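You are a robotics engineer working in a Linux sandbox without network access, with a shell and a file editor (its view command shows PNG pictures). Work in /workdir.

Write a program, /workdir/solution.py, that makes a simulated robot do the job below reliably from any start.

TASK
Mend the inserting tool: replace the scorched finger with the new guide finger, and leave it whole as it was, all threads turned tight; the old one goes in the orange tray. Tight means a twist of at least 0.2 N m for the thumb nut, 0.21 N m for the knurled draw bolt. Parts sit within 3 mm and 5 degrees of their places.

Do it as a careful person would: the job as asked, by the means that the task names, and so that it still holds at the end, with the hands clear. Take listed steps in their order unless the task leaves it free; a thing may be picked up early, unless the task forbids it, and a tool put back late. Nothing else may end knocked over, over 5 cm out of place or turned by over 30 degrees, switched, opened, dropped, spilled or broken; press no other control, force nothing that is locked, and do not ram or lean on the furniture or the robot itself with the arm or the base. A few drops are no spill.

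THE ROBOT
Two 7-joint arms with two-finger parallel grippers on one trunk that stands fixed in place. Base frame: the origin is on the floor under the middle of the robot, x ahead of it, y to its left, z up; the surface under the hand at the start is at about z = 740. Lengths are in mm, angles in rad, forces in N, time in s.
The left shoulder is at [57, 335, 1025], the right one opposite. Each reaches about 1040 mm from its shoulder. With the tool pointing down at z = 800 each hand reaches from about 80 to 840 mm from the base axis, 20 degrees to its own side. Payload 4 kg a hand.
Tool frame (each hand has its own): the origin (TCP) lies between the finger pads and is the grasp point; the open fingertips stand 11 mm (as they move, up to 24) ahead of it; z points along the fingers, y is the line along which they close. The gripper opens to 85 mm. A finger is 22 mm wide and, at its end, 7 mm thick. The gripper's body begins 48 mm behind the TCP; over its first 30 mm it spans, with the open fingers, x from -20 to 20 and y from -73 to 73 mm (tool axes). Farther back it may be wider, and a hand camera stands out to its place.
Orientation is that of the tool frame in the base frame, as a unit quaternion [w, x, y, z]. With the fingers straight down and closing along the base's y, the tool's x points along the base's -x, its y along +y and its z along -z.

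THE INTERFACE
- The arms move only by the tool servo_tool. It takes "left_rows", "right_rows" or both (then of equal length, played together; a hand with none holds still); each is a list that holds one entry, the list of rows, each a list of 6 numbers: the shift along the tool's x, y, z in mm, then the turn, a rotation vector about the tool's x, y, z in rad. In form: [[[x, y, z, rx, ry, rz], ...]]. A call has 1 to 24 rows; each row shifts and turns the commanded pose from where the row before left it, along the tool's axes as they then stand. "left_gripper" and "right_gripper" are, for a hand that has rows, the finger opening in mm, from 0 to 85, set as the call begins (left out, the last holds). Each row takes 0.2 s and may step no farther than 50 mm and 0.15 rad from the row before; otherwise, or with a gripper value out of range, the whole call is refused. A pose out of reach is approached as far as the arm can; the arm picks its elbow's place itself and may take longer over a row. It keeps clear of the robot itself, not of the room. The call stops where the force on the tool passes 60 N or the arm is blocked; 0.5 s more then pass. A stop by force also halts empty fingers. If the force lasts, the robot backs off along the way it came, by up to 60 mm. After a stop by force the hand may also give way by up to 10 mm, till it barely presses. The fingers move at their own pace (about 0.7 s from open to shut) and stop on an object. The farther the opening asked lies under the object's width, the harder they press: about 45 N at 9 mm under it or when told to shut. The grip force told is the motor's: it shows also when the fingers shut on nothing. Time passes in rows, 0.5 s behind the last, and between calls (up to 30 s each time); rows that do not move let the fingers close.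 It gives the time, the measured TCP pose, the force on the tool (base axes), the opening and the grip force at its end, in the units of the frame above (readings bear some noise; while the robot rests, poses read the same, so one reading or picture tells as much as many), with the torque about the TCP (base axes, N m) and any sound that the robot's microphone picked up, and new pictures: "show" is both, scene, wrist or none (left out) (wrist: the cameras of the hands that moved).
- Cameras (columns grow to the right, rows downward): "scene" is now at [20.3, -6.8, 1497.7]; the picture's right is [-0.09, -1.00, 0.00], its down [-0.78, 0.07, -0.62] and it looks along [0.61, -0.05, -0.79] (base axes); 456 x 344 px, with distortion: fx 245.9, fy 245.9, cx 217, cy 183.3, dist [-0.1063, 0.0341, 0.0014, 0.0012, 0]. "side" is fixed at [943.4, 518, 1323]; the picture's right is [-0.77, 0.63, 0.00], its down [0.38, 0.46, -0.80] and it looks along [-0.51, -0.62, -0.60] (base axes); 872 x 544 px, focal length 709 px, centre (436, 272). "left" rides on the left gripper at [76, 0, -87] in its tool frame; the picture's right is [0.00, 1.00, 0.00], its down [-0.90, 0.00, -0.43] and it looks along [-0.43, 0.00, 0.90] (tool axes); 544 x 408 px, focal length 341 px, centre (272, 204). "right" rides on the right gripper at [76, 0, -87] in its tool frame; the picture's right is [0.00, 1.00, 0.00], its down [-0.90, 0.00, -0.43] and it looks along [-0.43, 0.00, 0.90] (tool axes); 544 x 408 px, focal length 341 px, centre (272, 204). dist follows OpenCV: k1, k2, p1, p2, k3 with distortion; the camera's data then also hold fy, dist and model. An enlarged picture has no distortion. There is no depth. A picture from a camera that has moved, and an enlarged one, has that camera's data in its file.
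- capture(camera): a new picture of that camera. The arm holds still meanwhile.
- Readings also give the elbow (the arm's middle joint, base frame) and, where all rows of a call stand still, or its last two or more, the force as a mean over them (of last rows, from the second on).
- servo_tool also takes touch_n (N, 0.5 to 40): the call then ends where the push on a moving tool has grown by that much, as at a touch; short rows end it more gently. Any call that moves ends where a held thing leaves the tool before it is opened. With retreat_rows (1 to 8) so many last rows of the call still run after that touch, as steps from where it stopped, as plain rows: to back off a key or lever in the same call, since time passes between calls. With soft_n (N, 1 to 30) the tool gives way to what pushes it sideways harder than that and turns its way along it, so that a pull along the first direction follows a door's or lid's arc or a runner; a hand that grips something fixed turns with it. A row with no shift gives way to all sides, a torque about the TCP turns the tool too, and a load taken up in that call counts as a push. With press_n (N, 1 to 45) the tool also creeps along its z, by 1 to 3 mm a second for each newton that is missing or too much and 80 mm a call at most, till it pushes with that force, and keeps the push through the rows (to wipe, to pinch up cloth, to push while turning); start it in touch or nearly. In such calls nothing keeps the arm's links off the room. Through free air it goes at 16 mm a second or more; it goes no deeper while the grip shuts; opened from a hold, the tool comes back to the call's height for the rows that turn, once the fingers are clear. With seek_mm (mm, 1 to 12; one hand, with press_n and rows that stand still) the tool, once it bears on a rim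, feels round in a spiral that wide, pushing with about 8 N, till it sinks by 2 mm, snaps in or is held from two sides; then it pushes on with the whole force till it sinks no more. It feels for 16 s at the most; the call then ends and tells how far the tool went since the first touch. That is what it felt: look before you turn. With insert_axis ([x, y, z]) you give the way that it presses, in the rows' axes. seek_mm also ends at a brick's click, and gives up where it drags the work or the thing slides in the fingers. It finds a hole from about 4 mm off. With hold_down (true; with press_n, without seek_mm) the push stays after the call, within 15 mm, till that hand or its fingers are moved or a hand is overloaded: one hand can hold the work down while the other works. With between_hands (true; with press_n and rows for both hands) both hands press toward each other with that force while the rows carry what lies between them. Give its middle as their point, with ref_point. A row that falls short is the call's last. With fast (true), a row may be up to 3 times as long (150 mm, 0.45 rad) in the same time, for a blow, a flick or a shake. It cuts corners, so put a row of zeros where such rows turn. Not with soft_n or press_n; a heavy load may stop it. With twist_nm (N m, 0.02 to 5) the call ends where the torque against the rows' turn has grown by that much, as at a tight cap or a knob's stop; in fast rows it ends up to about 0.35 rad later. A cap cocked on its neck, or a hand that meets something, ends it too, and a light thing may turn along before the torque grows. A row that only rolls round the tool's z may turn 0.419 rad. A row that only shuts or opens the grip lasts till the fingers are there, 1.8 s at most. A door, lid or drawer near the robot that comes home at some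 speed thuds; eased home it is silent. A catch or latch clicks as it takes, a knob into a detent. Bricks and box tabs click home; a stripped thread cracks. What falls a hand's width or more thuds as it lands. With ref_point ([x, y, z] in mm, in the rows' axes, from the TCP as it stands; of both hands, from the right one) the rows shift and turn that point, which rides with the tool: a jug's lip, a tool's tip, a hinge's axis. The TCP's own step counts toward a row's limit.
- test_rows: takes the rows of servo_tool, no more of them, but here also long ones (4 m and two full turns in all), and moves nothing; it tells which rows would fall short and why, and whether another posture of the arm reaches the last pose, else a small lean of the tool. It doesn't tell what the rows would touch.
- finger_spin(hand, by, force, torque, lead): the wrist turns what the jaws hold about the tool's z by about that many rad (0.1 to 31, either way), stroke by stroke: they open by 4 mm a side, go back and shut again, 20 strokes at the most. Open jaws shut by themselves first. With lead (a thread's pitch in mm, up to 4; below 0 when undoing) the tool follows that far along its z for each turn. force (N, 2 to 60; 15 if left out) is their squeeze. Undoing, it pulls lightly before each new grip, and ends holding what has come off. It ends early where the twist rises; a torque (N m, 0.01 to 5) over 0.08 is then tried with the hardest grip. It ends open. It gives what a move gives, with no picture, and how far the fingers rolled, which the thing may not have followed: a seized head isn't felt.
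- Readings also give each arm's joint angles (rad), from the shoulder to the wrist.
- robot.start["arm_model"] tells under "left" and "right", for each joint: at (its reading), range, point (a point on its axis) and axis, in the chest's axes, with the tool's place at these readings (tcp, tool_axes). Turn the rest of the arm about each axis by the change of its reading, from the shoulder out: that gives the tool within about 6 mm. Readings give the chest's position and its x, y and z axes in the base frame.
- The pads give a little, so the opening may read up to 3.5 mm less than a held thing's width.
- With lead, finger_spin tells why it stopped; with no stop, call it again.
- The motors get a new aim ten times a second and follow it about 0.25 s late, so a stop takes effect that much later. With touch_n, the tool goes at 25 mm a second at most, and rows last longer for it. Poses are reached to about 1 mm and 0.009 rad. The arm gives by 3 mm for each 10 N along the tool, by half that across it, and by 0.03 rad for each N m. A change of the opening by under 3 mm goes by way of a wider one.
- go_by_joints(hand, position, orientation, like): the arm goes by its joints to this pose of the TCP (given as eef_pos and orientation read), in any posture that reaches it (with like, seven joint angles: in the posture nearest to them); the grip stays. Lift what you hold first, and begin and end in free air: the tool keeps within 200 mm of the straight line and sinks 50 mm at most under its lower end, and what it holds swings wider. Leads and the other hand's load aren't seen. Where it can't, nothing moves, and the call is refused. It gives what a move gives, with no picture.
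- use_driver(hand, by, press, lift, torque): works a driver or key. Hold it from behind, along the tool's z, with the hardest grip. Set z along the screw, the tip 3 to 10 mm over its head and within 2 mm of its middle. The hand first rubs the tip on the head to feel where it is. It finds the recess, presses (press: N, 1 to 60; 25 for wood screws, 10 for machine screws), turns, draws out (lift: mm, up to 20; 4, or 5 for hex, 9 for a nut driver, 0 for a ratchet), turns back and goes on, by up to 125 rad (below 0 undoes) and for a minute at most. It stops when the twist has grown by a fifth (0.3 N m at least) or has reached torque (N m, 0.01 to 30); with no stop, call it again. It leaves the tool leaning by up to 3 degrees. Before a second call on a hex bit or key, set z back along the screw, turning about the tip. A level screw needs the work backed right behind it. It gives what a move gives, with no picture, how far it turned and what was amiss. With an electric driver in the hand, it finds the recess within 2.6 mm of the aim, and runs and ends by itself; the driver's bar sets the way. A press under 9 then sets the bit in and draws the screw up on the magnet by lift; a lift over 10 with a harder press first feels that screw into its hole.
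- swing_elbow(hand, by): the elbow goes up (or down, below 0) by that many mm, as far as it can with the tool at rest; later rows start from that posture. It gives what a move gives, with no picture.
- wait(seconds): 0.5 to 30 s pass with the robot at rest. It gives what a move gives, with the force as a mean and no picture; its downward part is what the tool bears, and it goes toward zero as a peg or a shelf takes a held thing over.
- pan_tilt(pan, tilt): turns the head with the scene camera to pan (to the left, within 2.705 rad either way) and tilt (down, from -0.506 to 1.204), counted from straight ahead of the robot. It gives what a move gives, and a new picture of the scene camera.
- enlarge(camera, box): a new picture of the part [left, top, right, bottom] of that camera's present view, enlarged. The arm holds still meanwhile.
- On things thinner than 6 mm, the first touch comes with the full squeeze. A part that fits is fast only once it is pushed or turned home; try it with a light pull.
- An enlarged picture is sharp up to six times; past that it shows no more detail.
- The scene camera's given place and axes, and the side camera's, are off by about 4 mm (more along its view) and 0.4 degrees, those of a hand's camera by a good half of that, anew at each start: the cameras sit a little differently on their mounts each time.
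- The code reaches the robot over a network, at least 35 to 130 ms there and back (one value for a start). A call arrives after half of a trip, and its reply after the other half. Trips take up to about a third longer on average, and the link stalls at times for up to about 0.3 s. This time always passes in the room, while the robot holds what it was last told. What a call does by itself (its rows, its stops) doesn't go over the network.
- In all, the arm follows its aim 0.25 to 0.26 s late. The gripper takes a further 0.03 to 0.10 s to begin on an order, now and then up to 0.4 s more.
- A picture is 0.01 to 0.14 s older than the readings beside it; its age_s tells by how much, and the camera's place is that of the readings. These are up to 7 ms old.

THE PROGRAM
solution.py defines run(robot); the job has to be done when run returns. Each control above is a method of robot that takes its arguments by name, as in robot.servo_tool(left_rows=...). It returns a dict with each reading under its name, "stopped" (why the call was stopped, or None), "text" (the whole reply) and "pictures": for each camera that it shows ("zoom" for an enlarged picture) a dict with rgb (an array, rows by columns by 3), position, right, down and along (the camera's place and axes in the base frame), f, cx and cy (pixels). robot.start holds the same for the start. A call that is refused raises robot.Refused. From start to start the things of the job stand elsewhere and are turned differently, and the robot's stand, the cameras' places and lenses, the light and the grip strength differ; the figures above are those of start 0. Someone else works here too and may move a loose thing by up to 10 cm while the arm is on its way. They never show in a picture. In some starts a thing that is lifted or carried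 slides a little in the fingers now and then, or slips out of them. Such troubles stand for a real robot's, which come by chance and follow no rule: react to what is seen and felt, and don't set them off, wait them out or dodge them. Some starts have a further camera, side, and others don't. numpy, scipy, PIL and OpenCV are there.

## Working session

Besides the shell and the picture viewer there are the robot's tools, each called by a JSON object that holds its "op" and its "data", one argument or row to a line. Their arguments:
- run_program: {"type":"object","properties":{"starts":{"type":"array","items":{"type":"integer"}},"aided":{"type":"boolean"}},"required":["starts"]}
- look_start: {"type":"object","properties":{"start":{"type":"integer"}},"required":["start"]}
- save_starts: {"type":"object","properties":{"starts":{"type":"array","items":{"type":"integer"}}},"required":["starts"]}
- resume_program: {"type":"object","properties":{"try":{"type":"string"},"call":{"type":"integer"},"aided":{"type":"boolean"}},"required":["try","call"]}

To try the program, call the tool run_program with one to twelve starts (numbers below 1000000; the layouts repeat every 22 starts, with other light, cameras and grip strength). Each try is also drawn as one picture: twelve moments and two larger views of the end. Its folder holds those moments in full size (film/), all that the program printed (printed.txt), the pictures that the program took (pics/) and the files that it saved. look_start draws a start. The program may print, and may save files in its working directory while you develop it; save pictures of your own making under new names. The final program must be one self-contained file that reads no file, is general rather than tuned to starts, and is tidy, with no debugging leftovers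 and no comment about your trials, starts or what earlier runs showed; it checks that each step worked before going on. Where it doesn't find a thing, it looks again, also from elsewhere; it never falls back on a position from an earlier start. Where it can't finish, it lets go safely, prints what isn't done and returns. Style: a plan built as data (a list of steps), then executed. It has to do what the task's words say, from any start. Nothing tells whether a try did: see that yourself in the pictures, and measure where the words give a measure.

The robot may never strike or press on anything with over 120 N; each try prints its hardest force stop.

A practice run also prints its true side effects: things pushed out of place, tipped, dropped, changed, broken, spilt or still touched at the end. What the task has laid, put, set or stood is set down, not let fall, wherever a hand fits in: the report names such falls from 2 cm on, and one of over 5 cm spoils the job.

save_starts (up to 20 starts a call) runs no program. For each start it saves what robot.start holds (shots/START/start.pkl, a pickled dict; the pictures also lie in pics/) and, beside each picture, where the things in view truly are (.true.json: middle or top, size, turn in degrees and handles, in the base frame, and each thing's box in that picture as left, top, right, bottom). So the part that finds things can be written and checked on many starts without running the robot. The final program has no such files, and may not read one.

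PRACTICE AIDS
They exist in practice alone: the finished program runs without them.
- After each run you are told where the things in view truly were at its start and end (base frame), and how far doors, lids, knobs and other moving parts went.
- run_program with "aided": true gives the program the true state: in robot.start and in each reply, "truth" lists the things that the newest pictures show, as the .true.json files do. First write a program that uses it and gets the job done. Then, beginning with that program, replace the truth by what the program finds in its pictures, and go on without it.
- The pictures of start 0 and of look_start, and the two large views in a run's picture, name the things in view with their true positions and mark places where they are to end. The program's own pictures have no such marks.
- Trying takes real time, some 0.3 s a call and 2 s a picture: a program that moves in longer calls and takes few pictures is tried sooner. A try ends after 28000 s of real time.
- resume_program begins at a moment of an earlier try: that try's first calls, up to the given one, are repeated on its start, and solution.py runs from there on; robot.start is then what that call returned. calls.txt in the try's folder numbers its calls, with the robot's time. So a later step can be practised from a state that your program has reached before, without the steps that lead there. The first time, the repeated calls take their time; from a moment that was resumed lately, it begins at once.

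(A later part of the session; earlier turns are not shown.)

```bash
cd /workdir && sed -n 1,330p src/f_job.py
```

```text
# ---------------------------------------------------------------- the worker

@dataclass
class Move:
    """A way to bring a part somewhere."""
    cost: float
    arm: Arm
    grip: Grip
    p: np.ndarray
    Q: np.ndarray


FEELING_ROUND = [r * heading(a + r) for r, count in ((0, 1), (1.6, 6), (3.2, 10)) for a in around(count)]


def crowding(boxes, p, R, points):
    return 2 * np.exp(min(-clearance(boxes, p, R, points) / 2.5, 30))


class Worker:
    """The skills that the plan is made of. One arm works at a time while the other waits aside."""

    HOVER = 35          # the hand stops this far over a grip before it goes in
    STROKE = 4.6        # how far the wrist turns a thread in one go
    ENOUGH = 0.31       # a twist (N m) that is safely over what counts as tight
    TRIES = 5

    def __init__(self, robot):
        self.robot = robot
        self.arms = [Arm(robot, side) for side in ("left", "right")]
        self.arm = self.bench = self.body = None
        self.turns = {}

    # ------------------------------------------------------------ moving about

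    def travel(self, p, R, opening=None):
        """Go to a pose; where a joint comes to its end on the way, begin again from a plain posture."""
        arm = self.arm
        if self.cross(p, R, opening):
            return
        if arm.stopped == "out of reach":
            high = at(arm.p + 0.25 * (arm.shoulder - arm.p), 1070)
            arm.move(at(arm.p, 950), arm.eased(at(arm.p, 950), arm.R))
            arm.move(high, arm.eased(high, arm.R))
            if arm.p[2] > 1040:
                arm.unwind()
                if self.cross(p, R, opening):
                    return
        raise Trouble(f"the {arm.side} hand did not get to {np.round(p)}: {arm.stopped}")

    def cross(self, p, R, opening):
        """Go to a pose, no higher than it takes to clear everything on the way. Returns whether it arrived."""
        arm, points = self.arm, self.bench.obstacles() if self.bench else np.zeros((0, 3))
        boxes = np.r_[hand_boxes(arm.opening), hand_boxes(opening or arm.opening)]
        speed = 120 if arm.held else 220
        p0, R0 = arm.aim_p, arm.aim_R

        def gap(p, R):
            load = clearance(arm.held.kind.boxes, *arm.hold.part(p, R), points) if arm.held else 20
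            return min(clearance(boxes, p, R, points), load)

        routes = []
        for z in np.arange(min(p0[2], p[2]), 1080, 15).tolist() or [0]:
            start, end = at(p0, max(p0[2], z)), at(p, max(p[2], z))
            across = arm.path(start, R0, end, R, speed)
            least = min(gap(*pose) for pose in [(start, R0)] + across[:-1])
            routes.append((min(least, 8) - 0.02 * z, start, end, across))
            if least >= 8:
                break
        _, start, end, across = max(routes, key=lambda route: route[0])
        if start[2] > p0[2] + 1:
            arm.go(start, arm.eased(start, R0, 6), speed=speed)
        poses = across + (arm.path(end, R, p, R, speed) if end[2] > p[2] else [])
        poses = [(q, arm.eased(q, S, 6)) for q, S in poses[:-1]] + [(p, R)] * 2
        rows, last = [], (arm.aim_p, arm.aim_R)
        for pose in poses:
            rows, last = rows + arm.path(*last, *pose, 240), pose
        return not arm.servo(rows, opening) or norm(arm.p - p) < 3 and norm(turn_of(arm.R.T @ R)) < 0.03

    def park(self, arm):
        self.arm = arm
        self.travel(np.array([250, 560 * arm.outward, 1100]), hand_axes(0.87 * arm.outward), 85)
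        self.arm = None

    def use(self, arm):
        if arm is not self.arm:
            if self.arm:
                self.park(self.arm)
            self.arm = arm
            arm.unwind()
        if arm.mount is None and self.body:
            self.calibrate([self.look_at(self.body.p, 330, wide=True)])

    # ------------------------------------------------------------ looking

    def look_at(self, target, distance, wide=False, roll=None):
        """A picture from the hand camera. For a wide one the hand leans so that it looks straight down."""
        arm, points = self.arm, self.bench.obstacles()
        sight = np.array([76, 0, -87]) + distance * (unit([-0.33, 0, 0.94]) if wide else unit([-0.27, 0, 0.96]))
        options = []
        for yaw in around(18):
            R = hand_axes(yaw, -0.33 * wide)
            for _ in range(3):
                R = arm.eased(target - R @ sight, R, 18)
            p = target - R @ sight
            wanted = abs(arm.posture(p, R)[2] - (arm.roll if roll is None else roll))
            lean = np.arccos(-R[2, 2]) * (not wide)
            options.append((arm.strain(p, R) + crowding(hand_boxes(85), p, R, points) + 2 * lean
                            + wanted * (0.15 if roll is None else 3), p, R))
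        self.travel(*min(options, key=lambda option: option[0])[1:], None if arm.held else 85)
        return arm.look()

    def calibrate(self, views):
        """Find the hand camera's true seat, and the tool's place, from views all round the tool."""
        arm, body = self.arm, self.body
        shape = tool_with([name for name, thing in self.bench.things.items()
                           if name in ASSEMBLY and thing.place == "tool"]).shape
        views = views + [self.look_at(body.p + 25 * UP, 255, roll=roll) for roll in (0, -2.1, 2.1)]

        def pose_of(values):
            for view in views:
                view.remount(values[4:])
            return body.p + values[:3], about_z(values[3]) @ body.Q

        values, support = fit_edges(views, shape, pose_of, [5, 5, 2, 0.05, 2, 2, 2, 0.005, 0.005, 0.005],
                                    reaches=(10, 8, 6, 4, 2.5, 2, 2))
        if support < 0.55:
            raise Trouble("the tool does not look as it should")
        p, Q = pose_of(values)
        samples = [(view, view.pixel(np.r_[disc(100, 0), disc(115, 0)] + p)) for view in views]
        arm.table = np.median(np.concatenate([view.sample(view.rgb, spots[None])[0, view.shows(spots)]
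                                              for view, spots in samples]), 0)
        if all(other.mount is None for other in self.arms):
            self.place_tool(p, Q)
        else:
            arm.shift = body.p - p
            arm.p, arm.aim_p = arm.p + arm.shift, arm.aim_p + arm.shift
        arm.mount = values[4:]
        for view in views:
            view.table, view.maps = arm.table, {}
            view.remount(arm.mount, arm.shift)
            self.bench.note(view)

    def place_tool(self, p, Q):
        self.body = Thing("tool's body", BODY, p, Q)
        self.bench.add(self.body)
        for name, (kind, offset, angle) in ASSEMBLY.items():
            seat = p + Q @ offset, Q @ about_z(angle)
            self.bench.add(Thing(name, kind, *seat, seat, "tool"))

    def spot_in(self, view, kind, thing=None):
        """The pose of a thing of this kind on the table, or None. A known thing is tried in its place first."""
        taken = view.mask(self.bench.pieces(thing), margin=1)
        guesses = [lambda: view.search(kind, kind.attitudes, self.body.p[2], taken)]
        if thing and thing.place == "table":
            guesses.insert(0, lambda: view.match_near(kind, thing.p, thing.Q, taken))
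        for guess in guesses:
            score, p, Q = guess()
            if score > 0.3:
                support, p, Q = best_fit(view, kind, p, Q, 2 if kind is TRAY else 0.2)
                fixture = kind in (TRAY, HOLDER)
                plausible = norm(p - self.body.p) < 450 if fixture else self.bench.is_table(p + Q @ kind.middle)
                if score * support > 0.22 and plausible:
                    return p, Q
        return None

    def locate(self, thing):
        """Look closely at a thing on the table; where it is not, search round about."""
        kind, last = thing.kind, at(thing.middle, TABLE)
        distance = 190 + 0.7 * np.ptp(kind.points[:, :2], axis=0).max() + 0.3 * kind.points[:, 2].max()
        searches = [last, *(last + 200 * heading(a + bearing(-last)) for a in around(4))]
        close, roll = True, None
        for _ in range(4 + len(searches)):
            if close:
                view = self.look_at(thing.middle, distance, roll=roll)
            elif searches:
                view = self.look_at(searches.pop(0), 380, wide=True)
            else:
                break
            found = self.spot_in(view, kind, thing)
            if found:
                before, (p, Q) = thing.middle, found
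                if kind.fold and Q[:, 0] @ thing.Q[:, 0] < 0 and Q[2, 2] > 0.9:
                    Q = Q @ about_z(np.pi)
                elif not kind.fold and min(Q[2, 2], thing.Q[2, 2]) > 0.9:
                    Q = about_z(bearing(thing.Q[:, 0]))
                thing.p, thing.Q, thing.place = p, Q, "table"
                if close and norm(flat(thing.middle - before)) < 25:
                    return
            elif close:
                roll = -1.5 if self.arm.roll > 0 else 1.5
            close = bool(found)
        raise Trouble(f"the {thing.name} is nowhere to be seen")

    # ------------------------------------------------------------ planning a move

    def choose(self, thing, goals, arms):
        """The easiest arm, grip and goal for moving a thing. A goal is a cost and a pose."""
        kind, points = thing.kind, self.bench.obstacles(thing)
        goals = sorted(goals, key=lambda goal: goal[0])
        best = Move(40, None, None, None, None)

        def cost(arm, grip, p, Q, so_far):
            hand, R = grip.hand(p, Q)
            if R[2, 2] > -0.3 or abs(R[2, 1]) > 0.15:
                return np.inf
            seated = thing.seat is not None and norm(p - thing.seat[0]) < 10
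            rise = max(kind.rise * (seated or thing.place == "holder"), self.HOVER)
            so_far += arm.strain(hand, R) + 0.5 * arm.strain(hand + UP * rise, R)
            return so_far + crowding(hand_boxes(grip.opening), hand, R, points) if so_far < best.cost else np.inf

        if thing.place == "hand":
            picks = [(0, self.arm, self.arm.hold)]
        else:
            picks = [(cost(arm, grip, thing.p, thing.Q, grip.cost + 2.5 * (arm is not self.arm)), arm, grip)
                     for arm in arms for grip in kind.grips]
        for first, arm, grip in sorted(picks, key=lambda pick: pick[0]):
            for extra, p, Q in goals:
                if first + extra > best.cost - 0.3:
                    break
                if Q[2, 2] < 0.9:
                    Q = Q @ about_z(-grip.yaw)
                total = cost(arm, grip, p, Q, first + extra)
                if total < best.cost:
                    best = Move(total, arm, grip, p, Q)
        if best.arm is None:
            raise Trouble(f"neither hand can move the {thing.name} there")
        return best

    def table_goals(self, thing):
        """Places on the table that are near, roomy and well within the arm's reach."""
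        kind, arm, goals = thing.kind, self.arm, []
        if kind.lying:
            attitudes = lying_down(kind.lying, 12) + lying_down(-kind.lying, 12)
        else:
            attitudes = [about_z(bearing(thing.Q[:, 0]) + a) for a in around(12 if kind.fold else 8)]
        for Q in attitudes:
            costs, spots = self.bench.spots(thing, Q)
            costs += np.linalg.norm((spots - thing.p)[:, :2], axis=1) / 120 + 0.1 * norm(turn_of(Q @ thing.Q.T))
            reach = np.linalg.norm((spots - arm.shoulder)[:, :2], axis=1)
            for k in np.argsort(costs + np.exp((reach - 720) / 12) + np.exp((330 - reach) / 30))[:16]:
                goals.append((costs[k], kind.resting(at(spots[k], self.body.p[2]), Q), Q))
        return goals

    def seat_goals(self, thing):
        p, Q = thing.seat
        if thing.kind is NUT:
            Q = self.thread_pose(thing, 0)[1] @ hand_axes(0).T
        return [(0 if a == 0 or thing.kind.thread else 2.5, p + UP * thing.kind.thread, Q @ about_z(a))
                for a in around(thing.kind.fold or 12)]

    def tray_goals(self, thing):
        tray = self.bench.things["tray"]
        floor, goals = tray.p + 4 * UP, []
        for tilt, extra in ((70, 0), (62, 0.6), (52, 2), (40, 5)):
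            for Q in lying_down(-np.radians(tilt), 16):
                goals.append((extra, floor - 39 * unit(flat(Q[:, 2])) + 3 * UP, Q))
        return goals

    # ------------------------------------------------------------ handling parts

    def take(self, thing, grip):
        """Grip a thing and lift it free."""
        arm = self.arm
        p, R = grip.hand(thing.p, thing.Q)
        rise = thing.kind.rise if thing.place in ("tool", "holder") else 15
        self.travel(p + UP * self.HOVER, R, grip.opening)
        arm.settle(p + UP * self.HOVER, R)
        if arm.move(p, R, speed=25, touch_n=5) and arm.aim_p[2] > p[2] + 3:
            self.back_off()
            raise Slipped(f"the hand met something over the {thing.name}")
        arm.settle(p, R)
        arm.fingers(0)
        if not -4.5 < arm.opening - grip.width < 3:
            arm.fingers(grip.opening)
            self.back_off()
            raise Slipped(f"the fingers did not close on the {thing.name}")
        self.hold_on(thing, grip)
        for limit in (8, 14):
            if not arm.move(p + UP * rise, R, speed=25, touch_n=limit):
                return
        raise Trouble(f"the {thing.name} does not come free")

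    def hold_on(self, thing, grip):
        """Note how the thing sits between the shut fingers, which have centred it."""
        arm = self.arm
        offset, axes = thing.Q.T @ (arm.p - thing.p), thing.Q.T @ arm.aim_R
        arm.hold = replace(grip, offset=offset - axes[:, 1] * (offset @ axes[:, 1]), axes=axes)
        arm.held, thing.place = thing, "hand"

    def back_off(self):
        p = self.arm.aim_p + UP * self.HOVER
        self.arm.go(p, self.arm.eased(p, self.arm.aim_R, 6), speed=70)

    def let_go(self, place):
        arm = self.arm
        arm.held.place, arm.held = place, None
        arm.fingers(arm.hold.opening)
        self.back_off()

    def lower(self, p, R, limit):
        """Go down to just below p, gently at the end. Returns how far over p the hand was stopped."""
        arm = self.arm
        if not (arm.aim_p[2] > p[2] + 9 and arm.move(p + 6 * UP, R, speed=22, touch_n=limit)):
            arm.move(p - 7 * UP, R, speed=10, touch_n=limit)
        return arm.aim_p[2] - p[2]

    def warmth(self, patch, without=None):
        """The share of a patch on which the hand camera sees warm colours, known things apart."""
        view = self.arm.look()
        area = view.mask([Piece(patch)]) > view.hidden | view.mask(self.bench.pieces(without), margin=8)
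        return view.likeness("warm")[area].mean() if area.any() else float(without is not None)

    def put_down(self, goals, place):
        """Set the held part down on the table or in the tray, after a last look at the spot."""
        arm, thing, tray = self.arm, self.arm.held, self.bench.things["tray"]
        for _ in range(self.TRIES):
            move = self.choose(thing, goals(thing), [arm])
            hand, R = arm.hold.hand(move.p, move.Q)
            under = (move.p + thing.kind.points @ move.Q.T) * [1, 1, 0] + self.body.p[2] * UP
            self.travel(hand + self.HOVER * UP, R)
            if place == "tray":
                as_expected = self.warmth(tray.p + disc(45, 4), tray) > 0.85
            else:
                as_expected = self.warmth(np.concatenate([under + shift for shift in disc(20, 0)])) < 0.08
            if as_expected:
                if -6 < self.lower(hand, R, 3) < 10:
                    thing.p, thing.Q = at(thing.p, move.p[2]), move.Q
                    return self.let_go(place)
                self.back_off()
```

```bash
cd /workdir && sed -n 330,630p src/f_job.py; cat src/g_plan.py; cat src/dev.py; cat mk.py
```

```text
                self.back_off()
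            print(f"the place for the {thing.name} is not as it was; choosing anew")
            if place == "tray":
                self.locate(tray)
            else:
                self.bench.give_up(under.mean(0), 60)
        raise Trouble(f"the {thing.name} could not be set down")

    def insert(self, p, Q):
        """Lower the held part into its seat, feeling round where it catches. Returns whether it went in."""
        arm, thing = self.arm, self.arm.held
        hand, R = arm.hold.hand(p, Q)
        if thing.kind is NUT:
            R = arm.rolled(hand, R, -self.STROKE / 2)
        above = hand + UP * thing.kind.rise
        self.travel(above, R)
        arm.settle(above, R)
        centre, lowest = hand, np.inf
        for shift in FEELING_ROUND:
            if shift.any():
                arm.move(arm.aim_p + 3 * UP, R, speed=20)
                arm.move(at(centre + shift, arm.aim_p[2]), R, speed=20, touch_n=8)
            height = self.lower(centre + shift, R, 7 if shift.any() else 4)
            if height < lowest - 3:
                centre, lowest = at(arm.aim_p, hand[2]), height
            if height < -6:
                break
            if height < thing.kind.leeway and (thing.kind is not NUT or self.starts_thread()):
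                if height > 1 and not thing.kind.thread:
                    self.press_home()
                thing.p, thing.Q = p, Q
                self.let_go("tool")
                return True
        arm.move(at(arm.aim_p, above[2]), R, speed=25, touch_n=12)
        return False

    def press_home(self):
        """Push the held part down while it circles a little."""
        p, R = self.arm.aim_p, self.arm.aim_R
        self.arm.servo([(p + 0.9 * heading(a), R) for a in around(12, 4 * np.pi)] + [(p, R)] * 2, press_n=10)
        self.arm.resync()

    def recover(self, thing):
        """Find a part again that the hand has lost."""
        if thing.place == "lost":
            self.arm.fingers(self.arm.hold.opening)
            self.back_off()
            if thing.seat is not None and norm(flat(thing.p - thing.seat[0])) < 5:
                thing.p, thing.Q, thing.place = thing.seat[0] + UP * thing.kind.thread, thing.seat[1], "tool"
            else:
                thing.p = thing.kind.resting(at(thing.middle, self.body.p[2]), thing.Q)
                self.locate(thing)

    def pick(self, thing, goals):
        """Take a thing with the hand and the grip that suit one of the goals; returns the move."""
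        self.use(self.choose(thing, goals(thing), self.arms).arm)
        if thing.place == "holder":
            holder = self.bench.things["holder"]
            self.locate(holder)
            thing.p, thing.Q = holder.p + 4 * UP, holder.Q
        elif thing.place == "table":
            self.locate(thing)
        move = self.choose(thing, goals(thing), [self.arm])
        self.take(thing, move.grip)
        return move

    def persist(self, thing, attempt):
        """Repeat an attempt to move a thing until it reports success, finding the thing again after a slip."""
        for _ in range(self.TRIES):
            try:
                if attempt():
                    return
            except Slipped as slip:
                print(f"{slip}; trying again")
                self.recover(thing)
        raise Trouble(f"the {thing.name} could not be moved")

    # ------------------------------------------------------------ threads

    def thread_pose(self, thing, roll):
        """The hand's pose for turning a nut or the bolt; it keeps one height all along the thread."""
        arm, grip = self.arm, thing.kind.grips[0]
        pinch = thing.seat[0] + UP * (thing.kind.points[:, 2].max() - 4)
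        ahead = pad_reach(grip.width) - (3 if thing.kind is NUT else 8)
        R = arm.eased(pinch + UP * ahead, hand_axes(bearing(pinch - arm.shoulder)), 11)
        p = pinch - R[:, 2] * ahead
        return p, arm.rolled(p, R, roll)

    def regrip(self, thing, sense, squeeze=0.0):
        """Take hold of a nut or the bolt with the wrist wound back for a stroke; sense 1 screws on, -1 off."""
        arm, grip = self.arm, thing.kind.grips[0]
        p, R = self.thread_pose(thing, -sense * self.STROKE / 2)
        if norm(arm.p - p) > 8:
            self.travel(p + UP * self.HOVER, arm.eased(p + UP * self.HOVER, R, 8), grip.opening)
            if arm.move(p, R, speed=25, touch_n=5) and arm.aim_p[2] > p[2] + 3:
                raise Trouble(f"the hand met something over the {thing.name}")
        else:
            arm.fingers(grip.opening)
            arm.servo(arm.rolling(arm.roll_to(R, -sense), arm.aim_p) + [(p, R)] * 2)
        arm.settle(p, R, 0.9)
        arm.fingers(squeeze)
        if abs(arm.opening - grip.width) > 4.5:
            raise Trouble(f"the {thing.name} is not between the fingers")

    def follows_pull(self):
        """Whether the gripped part rises with a light pull."""
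        arm = self.arm
        p, before = arm.aim_p, arm.p[2]
        arm.move(p + 5 * UP, speed=12, touch_n=6)
        return arm.p[2] > before + 2.5 and arm.force[2] > -4

    def starts_thread(self):
        """Give the held nut its first turn, so that it is fast before it is let go."""
        arm = self.arm
        turned = arm.roll_by(self.STROKE, sink=1.2, twist_nm=0.12)
        if not arm.stopped and not self.follows_pull():
            return True
        arm.roll_by(-turned)
        return False

    def end_turning(self, thing):
        self.arm.fingers(thing.kind.grips[0].opening)
        self.back_off()

    def tighten(self, thing):
        """Turn on in small steps, with the hardest grip. Returns False if the thread still runs freely."""
        arm, twists = self.arm, []
        for _ in range(3):
            self.regrip(thing, 1)
            for _ in range(22):
                arm.roll_by(0.07)
                twists.append(arm.twist)
                if sorted(twists)[-2:][0] >= self.ENOUGH:
                    return True
                if len(twists) >= 12 and max(twists) < 0.11:
                    return False
        if np.mean(sorted(twists)[-6:]) < 0.26:
            raise Trouble(f"the {thing.name} takes no more than {max(twists):.2f} N m")
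        return True

    def run_down(self, thing):
        """Screw a part on until it is tight. Returns False if its thread does not take."""
        arm, needed = self.arm, self.turns[thing.name]
        turned = self.STROKE if thing.kind is NUT else 0.0
        while turned < needed + 25:
            self.regrip(thing, 1, thing.kind.grips[0].width - 4.5)
            before, turned = turned, turned + arm.roll_by(self.STROKE, sink=0.9, twist_nm=0.12)
            if (arm.stopped or turned > needed + self.STROKE) and self.tighten(thing):
                if turned < needed - 2.5 * self.STROKE:
                    raise Trouble(f"the {thing.name} is tight before it is down")
                return True
            if before < 2 * self.STROKE - 1 <= turned and self.follows_pull():
                self.lower(arm.aim_p - 5 * UP, arm.aim_R, 3)
                return False
        raise Trouble(f"the {thing.name} turns without getting tight")

    # ------------------------------------------------------------ the steps of the plan

    def find_tool(self):
        for arm in self.arms:
            self.park(arm)
        tool = tool_with(ASSEMBLY)
        for pan in (None, 0.0, 0.8, -0.8, 1.5, -1.5):
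            reply = self.robot.capture(camera="scene") if pan is None else self.robot.pan_tilt(pan=pan, tilt=0.9)
            view = View(reply["pictures"]["scene"])
            score, p, Q = view.search(tool, tool.attitudes[::2], TABLE, view.hidden)
            if score < 0.3:
                continue
            self.bench = Bench(p)
            self.place_tool(p, Q)
            self.arm = min(self.arms, key=lambda arm: norm(flat(p - arm.shoulder)))
            self.arm.unwind()
            view = self.look_at(p, 380, wide=True)
            score, p, Q = view.search(tool, tool.attitudes, TABLE, view.hidden * 0)
            support, p, Q = fit_pose([view], tool, p, Q, (5, 5, 2))
            if score * support > 0.25:
                self.place_tool(p, Q)
                self.bench.note(view)
                return self.calibrate([view])
            self.park(self.arm)
        raise Trouble("the tool is nowhere to be seen")

    def survey(self):
        """Map the table on both sides of the tool and find the tray and the spare finger's holder."""
        bench, body = self.bench, self.body
        wanted = {"tray": TRAY, "holder": HOLDER}
        for i, angle in enumerate(np.radians((0, 180, 45, -45, 135, -135, 90, -90))):
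            view = self.look_at(body.p + (230 if i < 2 else 320) * body.Q @ heading(angle), 400, wide=True)
            for name, kind in wanted.items():
                found = name not in bench.things and self.spot_in(view, kind)
                if found:
                    bench.add(Thing(name, kind, *found))
            bench.note(view)
            if i and wanted.keys() <= bench.things.keys():
                holder = bench.things["holder"]
                if holder.Q[:, 0] @ (holder.p - body.p) < 0:
                    holder.Q = holder.Q @ about_z(np.pi)
                return bench.add(Thing("new finger", FINGER, holder.p + 4 * UP, holder.Q, place="holder"))
        raise Trouble("the " + " and the ".join(wanted.keys() - bench.things.keys()) + " cannot be seen")

    def unscrew(self, name):
        thing, turned = self.bench.things[name], 0.0
        self.use(min(self.arms, key=lambda arm: norm(flat(thing.p - arm.shoulder)) + 60 * (arm is not self.arm)))
        arm = self.arm
        while turned < 75:
            self.regrip(thing, -1)
            turned -= arm.roll_by(-self.STROKE, sink=-0.3)
            before = arm.p
            if turned > 2 * self.STROKE and self.follows_pull():
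                self.turns[name] = turned
                thing.p = thing.seat[0] + UP * thing.kind.thread
                if thing.kind is NUT:
                    thing.p = thing.p + arm.p - before
                    return self.hold_on(thing, NUT.grips[0])
                self.lower(before, arm.aim_R, 3)
                return self.end_turning(thing)
        raise Trouble(f"the {name} does not come off its thread")

    def set_aside(self, name):
        thing = self.bench.things[name]

        def attempt():
            if thing.place == "tool":
                self.take(thing, self.choose(thing, self.table_goals(thing), [self.arm]).grip)
            if thing.place == "hand":
                self.put_down(self.table_goals, "table")
            return True

        self.persist(thing, attempt)

    def find_scorched(self):
        """Tell the scorched finger from the sound ones by its colour."""
        fingers = [self.bench.things[name] for name in SLOTS]
        rust, area = np.zeros(len(fingers)), np.ones(len(fingers))
        for i, roll in enumerate((0, 1.8, -1.8, 0.9, -0.9)):
            view = self.look_at(self.body.p + 60 * UP, 200, roll=roll)
            labels = np.zeros_like(view.hidden)
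            for k in sorted(range(len(fingers)), key=lambda k: -norm(fingers[k].middle - view.origin)):
                blade = Piece(block(4, 6, 35, 70)).moved(fingers[k].p, fingers[k].Q)
                labels[view.mask([blade]) > view.hidden] = k + 1
            rust += [view.likeness("rust")[labels == k + 1].sum() for k in range(len(fingers))]
            area += [(labels == k + 1).sum() for k in range(len(fingers))]
            second, first = np.sort(rust / area)[-2:]
            if i and first > 0.25 and first > 2 * second:
                old = fingers[int(np.argmax(rust / area))]
                self.bench.things["scorched finger"] = self.bench.things.pop(old.name)
                self.bench.things["new finger"].seat = old.seat
                old.name, old.kind = "scorched finger", SCORCHED
                return
        raise Trouble("no finger looks scorched")

    def discard(self, name):
        thing, tray = self.bench.things[name], self.bench.things["tray"]

        def attempt():
            self.use(self.choose(thing, self.tray_goals(thing), self.arms).arm)
            self.locate(tray)
            self.pick(thing, self.tray_goals)
            self.put_down(self.tray_goals, "tray")
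            return True

        self.persist(thing, attempt)

    def fit(self, name):
        thing = self.bench.things[name]

        def attempt():
            move = self.pick(thing, self.seat_goals)
            if self.insert(move.p, move.Q):
                return True
            print(f"the {name} does not go in; gripping it anew")
            if thing.kind is FINGER:
                raise Trouble("the new finger does not go in")
            self.put_down(self.table_goals, "table")
            return False

        self.persist(thing, attempt)

    def screw_on(self, name):
        thing = self.bench.things[name]
        for _ in range(3):
            if self.run_down(thing):
                thing.p = thing.seat[0]
                return self.end_turning(thing)
            print(f"the thread of the {name} does not take; setting it on anew")
            self.end_turning(thing)
            self.set_aside(name)
            self.fit(name)
        raise Trouble(f"the thread of the {name} does not take")

    def withdraw(self):
        if self.arm:
            self.park(self.arm)


# ---------------------------------------------------------------- the plan

PLAN = [
    ("find_tool",), ("survey",),
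    ("unscrew", "draw bolt"), ("set_aside", "draw bolt"),
    ("set_aside", "guide cap"),
    ("set_aside", "stripper"),
    ("unscrew", "first nut"), ("set_aside", "first nut"),
    ("unscrew", "second nut"), ("set_aside", "second nut"),
    ("set_aside", "clamp ring"),
    ("find_scorched",), ("discard", "scorched finger"),
    ("fit", "new finger"),
    ("fit", "clamp ring"),
    ("fit", "second nut"), ("screw_on", "second nut"),
    ("fit", "first nut"), ("screw_on", "first nut"),
    ("fit", "stripper"),
    ("fit", "guide cap"),
    ("fit", "draw bolt"), ("screw_on", "draw bolt"),
    ("withdraw",),
]


def run(robot):
    worker = Worker(robot)
    for index, (skill, *names) in enumerate(PLAN):
        try:
            getattr(worker, skill)(*names)
        except (Trouble, robot.Refused) as trouble:
            print(f"Stopped: {trouble}.")
            print("Not done: " + "; ".join(" ".join(step).replace("_", " ") for step in PLAN[index:]) + ".")
            return
    print("The tool is mended.")


import time, pickle, json, traceback, sys, builtins
np.set_printoptions(precision=1,suppress=True,linewidth=200)
MODEL=pickle.loads(MODELBYTES)
STATE=STATEBYTES
STOP=STOPSTEP
LOG=open('log.txt','w',buffering=1)
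def log(*a): builtins.print(*a,file=LOG)
def print(*a): builtins.print(*a,flush=True);log('!!',*a)
class Logged:
    def __init__(s,robot):
        s._r=robot;s.start=dict(robot.start);s.Refused=robot.Refused;s.n=0;s.seen={};s.truth=s.start.get('truth');s.t=0;s.aided='truth' in s.start
        s.start.setdefault('arm_model',MODEL)
    def __getattr__(s,name):
        f=getattr(s._r,name)
        def g(**k):
            try:r=f(**k)
            except s.Refused as e:
                log('  REFUSED',name,e,k);raise
            s.n+=1;s.t=r.get('time_s',s.t)
            if r.get('truth'):
                s.truth=r['truth']
                for t in s.truth:
                    if 'centre' in t and ('leaflet' in t['name'] or 'tray' in t['name']):
                        o=s.seen.setdefault(t['name'],t['centre'])
                        if 2<norm(np.array(o)-t['centre'])<200:print('MOVED',t['name'],o,t['centre'],'by call',s.n);s.seen[t['name']]=t['centre']
            if name in('enlarge','capture','test_rows','pan_tilt'):
                log(f'  #{s.n} {name}',k.get('camera'),k.get('box'));return r
            h=k.get('hand') or ('left' if 'left_rows' in k else 'right')
            w,x,y,z=r[h+'_orientation'];R=Rotation.from_quat([x,y,z,w]).as_matrix()
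            extra=[l[:110] for l in r['text'].split('\n') if l and not l.startswith(('left_','right_','chest','head','time_s','left joints','right joints'))]
            o={a:(len(b[0]) if a.endswith('rows') else (round(b,2) if isinstance(b,float) else b)) for a,b in k.items() if a!='hand'}
            o=' '.join(f"{a.replace('left_','').replace('right_','')[:5]}={b}" for a,b in o.items())
            log(f"  #{s.n} [{r['time_s']}] {h[0]} {o}:",np.array(r[h+'_eef_pos']),'lean',np.degrees(R[:2,2]),'y%.0f'%np.degrees(np.arctan2(R[1,0],R[0,0])),'F',np.array(r.get(h+'_mean force',r[h+'_force'])),'T',r[h+'_wrist_torque'][2],'op',r[h+'_opening'],round(r[h+'_grasp_force']),'j7 %.1f'%r[h+'_joint angles'][6],'el',np.round(10*np.array(r[h+'_joint angles'][:3])).astype(int),np.round(r[h+'_elbow']).astype(int),*extra)
            return r
        return g
def true_of(lg,thing):
    if thing is None:return ''
    key={'first nut':'nut','second nut':'nut','new finger':'guide finger','tray':'tray','holder':'zzz'}.get(thing.name,thing.name)
    c=[t for t in lg.truth or [] if 'centre' in t and key in t['name']]
    if not c:return ''
    t=min(c,key=lambda t:norm(np.array(t['centre'])-thing.middle))
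    return f"TRUE-belief {np.array(t['centre'])-thing.middle} at {t['centre']} yaw {t['yaw']} (belief {np.degrees(bearing(thing.Q[:,0])):.0f}) tilt {t['tilt']}"
def dump(w):
    return dict(arms=[(a.mount,a.table,a.shift) for a in w.arms],arm=w.arms.index(w.arm) if w.arm else None,turns=w.turns,
      bench=w.bench and (w.bench.cells[60,60],np.packbits(w.bench.bare),[(t.name,[k for k,v in globals().items() if v is t.kind][0],t.p,t.Q,t.seat,t.place) for t in w.bench.things.values()]))
def restore(w,d):
    for a,(m,t,s) in zip(w.arms,d['arms']):a.mount,a.table,a.shift=m,t,s;a.p=a.p+s;a.resync()
    w.arm=None if d['arm'] is None else w.arms[d['arm']];w.turns=d['turns']
    c,bare,things=d['bench'];w.bench=Bench(c);w.bench.bare=np.unpackbits(bare)[:121*121].reshape(121,121)>0
    for n,k,p,Q,seat,place in things:w.bench.add(Thing(n,globals()[k],p,Q,seat,place))
    w.body=w.bench.things["tool's body"];w.bench.raise_unknown()
def instrument(w,lg):
    def wrap(name,before=None,after=None):
        f=getattr(w,name)
        def g(*a,**k):
            if before:before(*a,**k)
            t=time.time();r=f(*a,**k)
            if after:after(r,time.time()-t,*a,**k)
            return r
        setattr(w,name,g)
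    def refresh(*a):
        if lg.aided:
            try:lg.capture(camera='side')
            except lg.Refused:pass
    def chose(m,dt,thing,goals,arms):
        hp,R=m.grip.hand(m.p,m.Q);sp,S=m.grip.hand(thing.p,thing.Q)
        log(f'> choose {thing.name} cost {m.cost:.1f} {m.arm.side} gripyaw {np.degrees(m.grip.yaw):.0f} tilt {np.degrees(np.arccos(min(1,-m.grip.axes[2,2]))):.0f} off {m.grip.offset} to {m.p} yaw {np.degrees(bearing(m.Q[:,0])):.0f} tilt {np.degrees(np.arccos(min(1,m.Q[2,2]))):.0f} posture',np.array(m.arm.posture(sp,S)),np.array(m.arm.posture(hp,R)),f'{dt:.1f}s')
    wrap('choose',after=chose)
    wrap('take',before=lambda th,g:(refresh(),log('> take',th.name,th.place,true_of(lg,th))),after=lambda r,dt,th,g:log('> taken',th.name,true_of(lg,th)))
    wrap('lower',before=lambda *a:log('> lower',true_of(lg,w.arm.held)),after=lambda r,dt,*a:log(f'> height {r:.1f}'))
    def lg_go(r,dt,place):log('> released',last[0].name,true_of(lg,last[0]))
    last=[None]
    wrap('let_go',before=lambda place:last.__setitem__(0,w.arm.held),after=lg_go)
    wrap('locate',after=lambda r,dt,th:log('> located',th.name,th.p,true_of(lg,th)))
    wrap('calibrate',after=lambda r,dt,v:log('> calibrated',w.arm.side,w.body.p,np.degrees(bearing(w.body.Q[:,0])).round(2),w.arm.mount[:3],np.degrees(w.arm.mount[3:]),w.arm.shift))
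    wrap('recover',before=lambda th:(refresh(),log('> recover',th.name,th.place,true_of(lg,th))))
    global fit_pose
    fp=fit_pose
    def fit_pose(views,kind,p,Q,*a,**k):
        r=fp(views,kind,p,Q,*a,**k);log('> fit',[k for k,v in globals().items() if v is kind][:1],f'score {views[0].match(kind,r[1],r[2],2,views[0].hidden*0)[0]:.2f} support {r[0]:.2f}',r[1],'moved',r[1]-p);return r
def run(robot):
    lg=Logged(robot);w=Worker(lg);first=0
    if STATE:
        first,lg.n,d=pickle.loads(STATE);restore(w,d)
    instrument(w,lg);states={};times=[]
    for index,(skill,*names) in list(enumerate(PLAN))[first:STOP]:
        log(f'=== {index} {skill} {names} call {lg.n} t={lg.t}');t0=lg.t
        states[index]=(index,lg.n,dump(w));pickle.dump(states,open('states.pkl','wb'))
        try:getattr(w,skill)(*names)
        except Exception as e:
            log(traceback.format_exc());print(f'FAILED step {index} {skill} {names} call {lg.n}: {type(e).__name__} {e}');break
    else:
        states[index+1]=(index+1,lg.n,dump(w));pickle.dump(states,open('states.pkl','wb'));print('done',lg.t,lg.n,{k:round(v) for k,v in w.turns.items()})
"""mk.py [final] [resume=RUN:STEP] [stop=STEP] [extra.py]"""
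import sys,pickle,glob
o=dict(a.split('=') for a in sys.argv[1:] if '=' in a)
s=''.join(open(f).read() for f in sorted(glob.glob('/workdir/src/[a-z]_*.py')))
if 'final' not in sys.argv:
    d=open('/workdir/src/dev.py').read();st=None
    if 'resume' in o:
        r,k=o['resume'].split(':');x=pickle.load(open(f'/workdir/runs/{r}/states.pkl','rb'))[int(k)];st=pickle.dumps(x);print('resume try',f'runs/{r}','call',x[1])
    s+=d.replace('MODELBYTES',repr(pickle.dumps(pickle.load(open('/workdir/shots/0/start.pkl','rb'))['arm_model']))).replace('STATEBYTES',repr(st)).replace('STOPSTEP',o.get('stop','None'))
    s+=''.join(open(a).read() for a in sys.argv[1:] if a.endswith('.py'))
open('/workdir/solution.py','w').write(s);compile(s,'solution.py','exec')
```

```bash
cd /workdir && cat mock.py; cat mockall.sh; cat pc.py; cat h1.py; cat ed.py; cat sl.sh; ls runs | tail -30
```

```text
"""crude kinematic mock: python3 mock.py LAYOUT [event=NAME:NTH:how] ; runs solution.py (dev build) in mockout/"""
import sys,os,pickle,json,glob,numpy as np,cv2,importlib.util
L=int(sys.argv[1]);opt=dict(a.split('=') for a in sys.argv[2:]);out=f'/workdir/mockout/{L}'+opt.get('tag','');os.makedirs(out,exist_ok=True);os.chdir(out)
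for f in glob.glob('*.png'):os.remove(f)
sp=importlib.util.spec_from_file_location('sol','/workdir/solution.py');S=importlib.util.module_from_spec(sp);sys.modules['sol']=S;sp.loader.exec_module(S)
from sol import *
from builtins import print
st=pickle.load(open(f'/workdir/shots/{L}/start.pkl','rb'));st.pop('truth',None)
TT=[t for f in glob.glob(f'/workdir/shots/{L}/pics/*.true.json') for t in json.load(open(f))['things'] if 'centre' in t]
def T(n):return next((t for t in TT if n in t['name']),None)
r=T('clamp ring') or T('guide cap');C=at(r['centre'],740);Q0=about_z(np.radians(r['yaw']));t=T('tray')
COL=dict(red=(.7,.1,.12),amber=(.72,.5,.15),brass=(.75,.58,.2),bronze=(.6,.35,.12),orange=(.75,.33,.12),cream=(.7,.66,.5),rust=(.35,.16,.1),black=(.2,.2,.2),steel=(.75,.72,.72))
class O:
    pieces=Thing.pieces
    def __init__(s,name,kind,p,Q,seat=None):s.name,s.kind,s.p,s.Q,s.seat,s.left=name,kind,np.array(p,float),Q,seat,0 if kind.thread else None;s.lifts=0
obj=[O('body',BODY,C,Q0),O('holder',HOLDER,C+Q0@[210,60,0],Q0),O('tray',TRAY,at(t['centre'],740),about_z(np.radians(t['yaw'])))];tray=obj[2]
for n,(k,p,a) in ASSEMBLY.items():obj.append(O(n,SCORCHED if n=='finger 4' else k,C+Q0@p,Q0@about_z(a),(C+Q0@p,Q0@about_z(a))))
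obj.append(O('new finger',FINGER,obj[1].p+4*UP,Q0,obj[7].seat))
def support(o,p,Q):
    """z of origin at which o rests"""
    low=(o.kind.points@Q[2]).min();mid=p+Q@o.kind.middle
    if Q[2,2]>0.98:
        if o.seat is not None:
            d=norm(flat(p-o.seat[0]))
            if d<1.5:return o.seat[0][2]+o.kind.thread
            if d<12:return o.seat[0][2]+max(o.kind.thread+2,15*(not o.kind.thread)+70*(o.kind is BOLT))
        if o.kind in(FINGER,SCORCHED) and norm(flat(p-obj[1].p))<2:return 744
    q=tray.Q.T@(mid-tray.p)
    return 740-low+(4 if abs(q[0])<63 and abs(q[1])<53 else 13.6 if norm(flat(mid-C))<85 else 0)
def settle(o):
    if o.left is not None and o.left<o.kind.thread*6.28:return
    if o.kind in(FINGER,SCORCHED) and o.Q[2,2]<0.9:o.Q=turn(swing(o.Q[:,2],unit(flat(o.Q[:,2]))))@o.Q
    o.p=at(o.p,support(o,o.p,o.Q))
    if o.seat is not None and norm(flat(o.p-o.seat[0]))<1.5:o.p=at(o.seat[0],o.p[2])
class A:pass
BARE=None
for f in sorted(glob.glob('/workdir/runs/0[2-9]*_start*/states.pkl')):
    if int(f.split('start')[1].split('/')[0])%22==L:
        d=pickle.load(open(f,'rb')).get(2)
        if d:BC,b,th=d[2]['bench'];BARE=np.unpackbits(b)[:121*121].reshape(121,121)>0;bb=Bench(BC);[bb.add(Thing(n,getattr(S,k),p,Q)) for n,k,p,Q,_,_ in th];BARE|=ndimage.binary_dilation(bb.covered(),iterations=2)
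class Robot:
    class Refused(Exception):pass
    def __init__(s):
        s.start=st;s.t=0;s.a={};s.n=0;s.rng=np.random.default_rng(1);s.scene=st['pictures']['scene']
        for h in('left','right'):
            a=A();m=Arm(s,h);a.m,a.p,a.R,a.op,a.o,a.T,a.roll=m,m.p,m.R,85.,None,0,m.roll;s.a[h]=a
    def reply(s,stopped=None):
        r=dict(time_s=round(s.t,1),stopped=stopped,text=stopped or '')
        for h,a in s.a.items():
            x,y,z,w=Rotation.from_matrix(a.R).as_quat()
            r.update({f'{h}_eef_pos':a.p.tolist(),f'{h}_orientation':[w,x,y,z],f'{h}_force':[0.,0.,0.],f'{h}_wrist_torque':[0,0,a.T],f'{h}_opening':a.op,f'{h}_grasp_force':0,f'{h}_joint angles':[0]*6+[a.roll*a.m.roll_sign],f'{h}_elbow':[0,0,0]})
        return r
    def grip(s,a,op):
        if a.o and op>a.op:o=a.o;a.o=None;a.T=0;settle(o)
        if op<a.op and not a.o:
            c=[]
            for o in obj[3:]:
                q=(np.concatenate([np.r_[x.filling,(x.points+x.points.mean(0)*[0,0,1])/[1,1,2]] for x in o.kind.shape if x.solid])@o.Q.T+o.p-a.p)@a.R
                q=q[(abs(q[:,0])<11)&(q[:,2]<pad_reach(30))&(q[:,2]>-14)&(abs(q[:,1])<a.op/2+.5)]
                if len(q) and np.ptp(q[:,1])>max(op,2):c.append((np.ptp(q[:,1]),(q[:,1].max()+q[:,1].min())/2,o))
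            if c:
                w,m,o=max(c,key=lambda c:c[0]);a.op=round(w,1);a.o=o;a.rel=(a.R.T@(o.p-a.p)-[0,m,0],a.R.T@o.Q);a.from_=o.p.copy();return
        if not a.o:a.op=op
    def event(s,a):
        o=a.o
        for e in opt.get('event','').split(','):
            if e and o:
                n,k,d,tilt=e.split(':')
                if n in o.name and getattr(o,'carries',0)+1==int(k) and norm(o.p-a.from_)>float(d) and not getattr(o,'done'+k,0):
                    setattr(o,'done'+k,1);a.o=None;a.op=0;mid=o.p+o.Q@o.kind.middle
                    if norm(flat(o.p-a.from_))>2:
                        o.Q=about_z(0.7)@turn([0,np.radians(float(tilt)),0])@about_z(np.pi/2);o.p=mid-o.Q@o.kind.middle
                    settle(o);print('MOCK slip',o.name,o.p);return True
    def servo_tool(s,touch_n=None,twist_nm=None,press_n=None,**k):
        h='left' if 'left_rows' in k else 'right';a=s.a[h];rows=k[h+'_rows'][0];assert 1<=len(rows)<=24;s.t+=.6
        if h+'_gripper' in k:
            o=a.o;s.grip(a,k[h+'_gripper'])
            if o and not a.o and norm(o.p-a.from_)>20:o.carries=getattr(o,'carries',0)+1
        for row in rows:
            d,w=np.array(row[:3]),np.array(row[3:]);s.t+=.2
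            if norm(d)>50 or norm(w)>(.419 if norm(w[:2])<1e-3 else .15):raise s.Refused(f'row {row}')
            n=int(max(norm(d)/.5 if touch_n else 1,abs(w[2])/.05 if twist_nm else 1,1));p0,R0=a.p,a.R
            for i in range(1,n+1):
                p,R=p0+R0@d*i/n,R0@turn(w*i/n);spare,bend,roll=a.m.posture(p,R);roll+=2*np.pi*round((a.roll-roll)/2/np.pi)
                if spare<0 or abs(roll)>3.6 or bend>2.1:print('MOCK limit',h,p,spare,bend,roll);return s.reply('out of reach')
                o=a.o
                if o:
                    op,oQ=p+R@a.rel[0],R@a.rel[1]
                    if o.left is not None and norm(flat(op-o.seat[0]))<3 and op[2]<o.seat[0][2]+o.kind.thread+.6:
                        o.left=min(o.left-w[2]/n,o.kind.thread*6.28+.3);a.T=min(.45,max(0,-o.left*.6))
                    if o.left is not None and o.left<o.kind.thread*6.28:
                        o.p=o.seat[0]+UP*max(o.left,0)/6.28;a.rel=(R.T@(o.p-p),a.rel[1])
                        if touch_n and p[2]>a.p[2]:return s.reply('touch')
                        if twist_nm and a.T>twist_nm:a.p,a.R,a.roll=p,R,roll;return s.reply('twist')
                    else:
                        if touch_n and p[2]<a.p[2]-1e-6 and op[2]<support(o,op,oQ)-.3:return s.reply('touch')
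                        o.p,o.Q=op,oQ
                a.p,a.R,a.roll=p,R,roll
                if s.event(a):return s.reply('a held thing left the tool')
            if not touch_n:
                pts=np.concatenate([x.filling@o.Q.T+o.p for o in obj if o is not a.o and norm(o.p-a.p)<330 for x in o.kind.shape if x.solid]+[np.zeros((1,3))])
                g=clearance(hand_boxes(a.op),a.p,a.R,pts)
                if g<-1.5:print(f'MOCK hand cuts by {g:.1f} at',a.p.round(),f't={s.t:.0f}')
        return s.reply()
    def go_by_joints(s,hand,position,orientation,like):
        a=s.a[hand];a.p=np.array(position);a.R=Rotation.from_quat(np.roll(orientation,-1)).as_matrix();a.roll=a.m.posture(a.p,a.R)[2];s.t+=3;return s.reply()
    def pan_tilt(s,**k):return s.capture('scene')
    def capture(s,camera):
        if camera=='side':raise s.Refused('no')
        if camera=='scene':pic={k:v for k,v in s.scene.items() if k!='dist'}
        else:
            a=s.a[camera];pic=dict(rgb=np.zeros((408,544,3)),position=a.p+a.R@[76,0,-87],right=a.R[:,1],down=a.R@[-.902,0,-.431],along=a.R@[-.431,0,.902],f=341,cx=272,cy=204)
        v=View(pic,BENCH_GREY);K=2;im=np.zeros((v.size[1]*K,v.size[0]*K,3),np.float32);ys,xs=np.mgrid[:im.shape[0],:im.shape[1]]
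        ray=np.dstack([((xs+.5)/K-.5-v.centre[0])/v.f[0],((ys+.5)/K-.5-v.centre[1])/v.f[1],np.ones(xs.shape)])@v.axes.T;g=(v.origin+ray*((740-v.origin[2])/np.minimum(ray[...,2:],-1e-3))-C)@Q0
        im[:]=(.2,.35,.2);im[(g[...,1]>-225)&(g[...,1]<450)&(g[...,0]<400)]=BENCH_GREY;im[(g[...,1]>150)&(g[...,1]<350)&(abs(g[...,0])<170)]=(.8,.75,.7);im[(g[...,0]<-430)&(g[...,1]>-225)]=(.3,.3,.1)
        if BARE is not None:
            w=(g@Q0.T+C-BC)[...,:2]/10+60;k=np.clip(np.round(w).astype(int),0,120);im[:]=(.2,.35,.2);im[BARE[k[...,0],k[...,1]]]=BENCH_GREY
        for i,(pc,_,px) in enumerate(v.hulls([x for o in obj for x in o.pieces() if x.solid or x.traced])):
            c=np.array(COL.get(pc.colour,(.5,.45,.4) if pc.solid else (.3,.3,.3)))*(1-.13*(i%3))
            if not pc.solid and not pc.colour and np.ptp(pc.points[:,0])>40:c=BENCH_GREY
            v.fill(im,(px+.5)*K-.5,tuple(map(float,c)))
        pic['rgb']=np.uint8(np.clip(cv2.resize(im,tuple(v.size),interpolation=cv2.INTER_AREA),0,1)*255);s.n+=1
        if 'pics' in opt:cv2.imwrite(f'{s.n:03d}.png',pic['rgb'][...,::-1])
        return dict(s.reply(),pictures={camera:pic})
S.run(Robot())
bad=[(o.name,(o.p-o.seat[0]).round(),o.left) for o in obj[3:] if o.kind is not SCORCHED and(norm(o.p-o.seat[0])>1 or(o.left or -1)>-.35)]
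print('layout',L,'OK' if not bad and norm(obj[7].p-tray.p)<65 else bad)
#!/bin/bash
seq 0 21 | OMP_NUM_THREADS=1 xargs -P2 -I{} sh -c "python3 mock.py {} $* > mockout/{}.txt 2>&1"
for i in $(seq 0 21); do echo "$i: $(tail -4 mockout/$i.txt | cut -c1-150 | tr '\n' '|')"; done
import re,glob
def pic(run,call):
    L=re.findall(r'#(\d+) (?:capture|enlarge) (\w+)',open(f'/workdir/runs/{run}/log.txt').read())
    cam=dict(L)[str(call)];k=[int(n) for n,c in L if c==cam].index(call)
    return sorted(f for f in glob.glob(f'/workdir/runs/{run}/pics/*_{cam}.png') if '/000_' not in f)[k]
if __name__=='__main__':
    import sys;from mont import mont
    fs=[pic(a.split(':')[0],int(n)) for a in sys.argv[2:] for n in a.split(':')[1].split(',')]
    mont(fs,'/workdir/v/a.png',int(sys.argv[1]),1)
from g5 import *
import pickle
def state(run,step):
    return pickle.load(open(f'runs/{run}/states.pkl','rb'))[step][2]
def views(run,nums,step,side=0):
    d=state(run,step);m,t,s=d['arms'][side];o=[]
    for n in nums:
        v=hide_hand(View(load(f'runs/{run}/pics/{n:03d}_{("left","right")[side]}.png'),t));v.remount(m,s);o.append(v)
    return o,{n:(p,Q) for n,k,p,Q,seat,pl in d['bench'][2]}
if __name__=='__main__':
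    ims=[];cases=[]
    for run,nums in (('029_start0',(392,399,405)),('029_start13',(380,387))):
        V,T=views(run,nums,14)
        for v in V:
            p,Q=T['clamp ring'];q,p2,Q2=fit_pose([v],RING,p,Q);sc,p3,Q3=v.match_near(RING,p,Q,v.hidden*0);print(q,p2-p,sc,p3-p)
            c=v.pixel(p);ims.append(draw(v,[(RING.shape,p2,Q2)],3,620));cases.append([v,p2,Q2,(5,5,.1)])
            px=v.pixel(disc(26,12)@Q.T+p);col=v.sample(v.rgb*(BENCH_GREY/v.table),px[None])[0];print(np.median(col,0),np.log(np.median(col,0)/BENCH_GREY))
    l=V[0].likeness('black');ims.append(cv2.getRectSubPix(cv2.resize(np.uint8(255*l),None,fx=3,fy=3),(620,620),tuple(map(float,3*V[0].pixel(p))))[...,None].repeat(3,2))
    mont(ims,'v/a.png',3,0.8)
def sub(p,*pairs):
    p='/workdir/src/'+p;s=open(p).read()
    for a,b in zip(pairs[::2],pairs[1::2]):
        assert s.count(a)==1,(p,a,s.count(a));s=s.replace(a,b)
    open(p,'w').write(s)
def between(p,a,b,new):
    p='/workdir/src/'+p;s=open(p).read();i=s.index(a);j=s.index(b,i) if b else len(s);open(p,'w').write(s[:i]+new+s[j:])
#!/bin/bash
# sl.sh run from to
awk -v a="^=== $2 " -v b="^=== $3 " '$0~a{f=1} $0~b{f=0} f' runs/$1/log.txt | sed -e 's/ el \[[^]]*\] \[[^]]*\]//' -e 's/stopped in row/STOP/' -e 's/([a-z]* hand): the force on the tool changed.*//' -e 's/([a-z]* hand): the torque grew.*/tq/' | cut -c1-${4:-175}
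029_start21
029_start4
030_start23
030_start24
030_start26
030_start27
030_start29
030_start41
030_start42
030_start43
031_start23
031_start24
031_start26
031_start27
031_start29
031_start41
031_start42
031_start43
032_start44
032_start45
032_start47
032_start48
032_start50
032_start52
032_start53
032_start57
032_start59
032_start61
032_start64
032_start65
```

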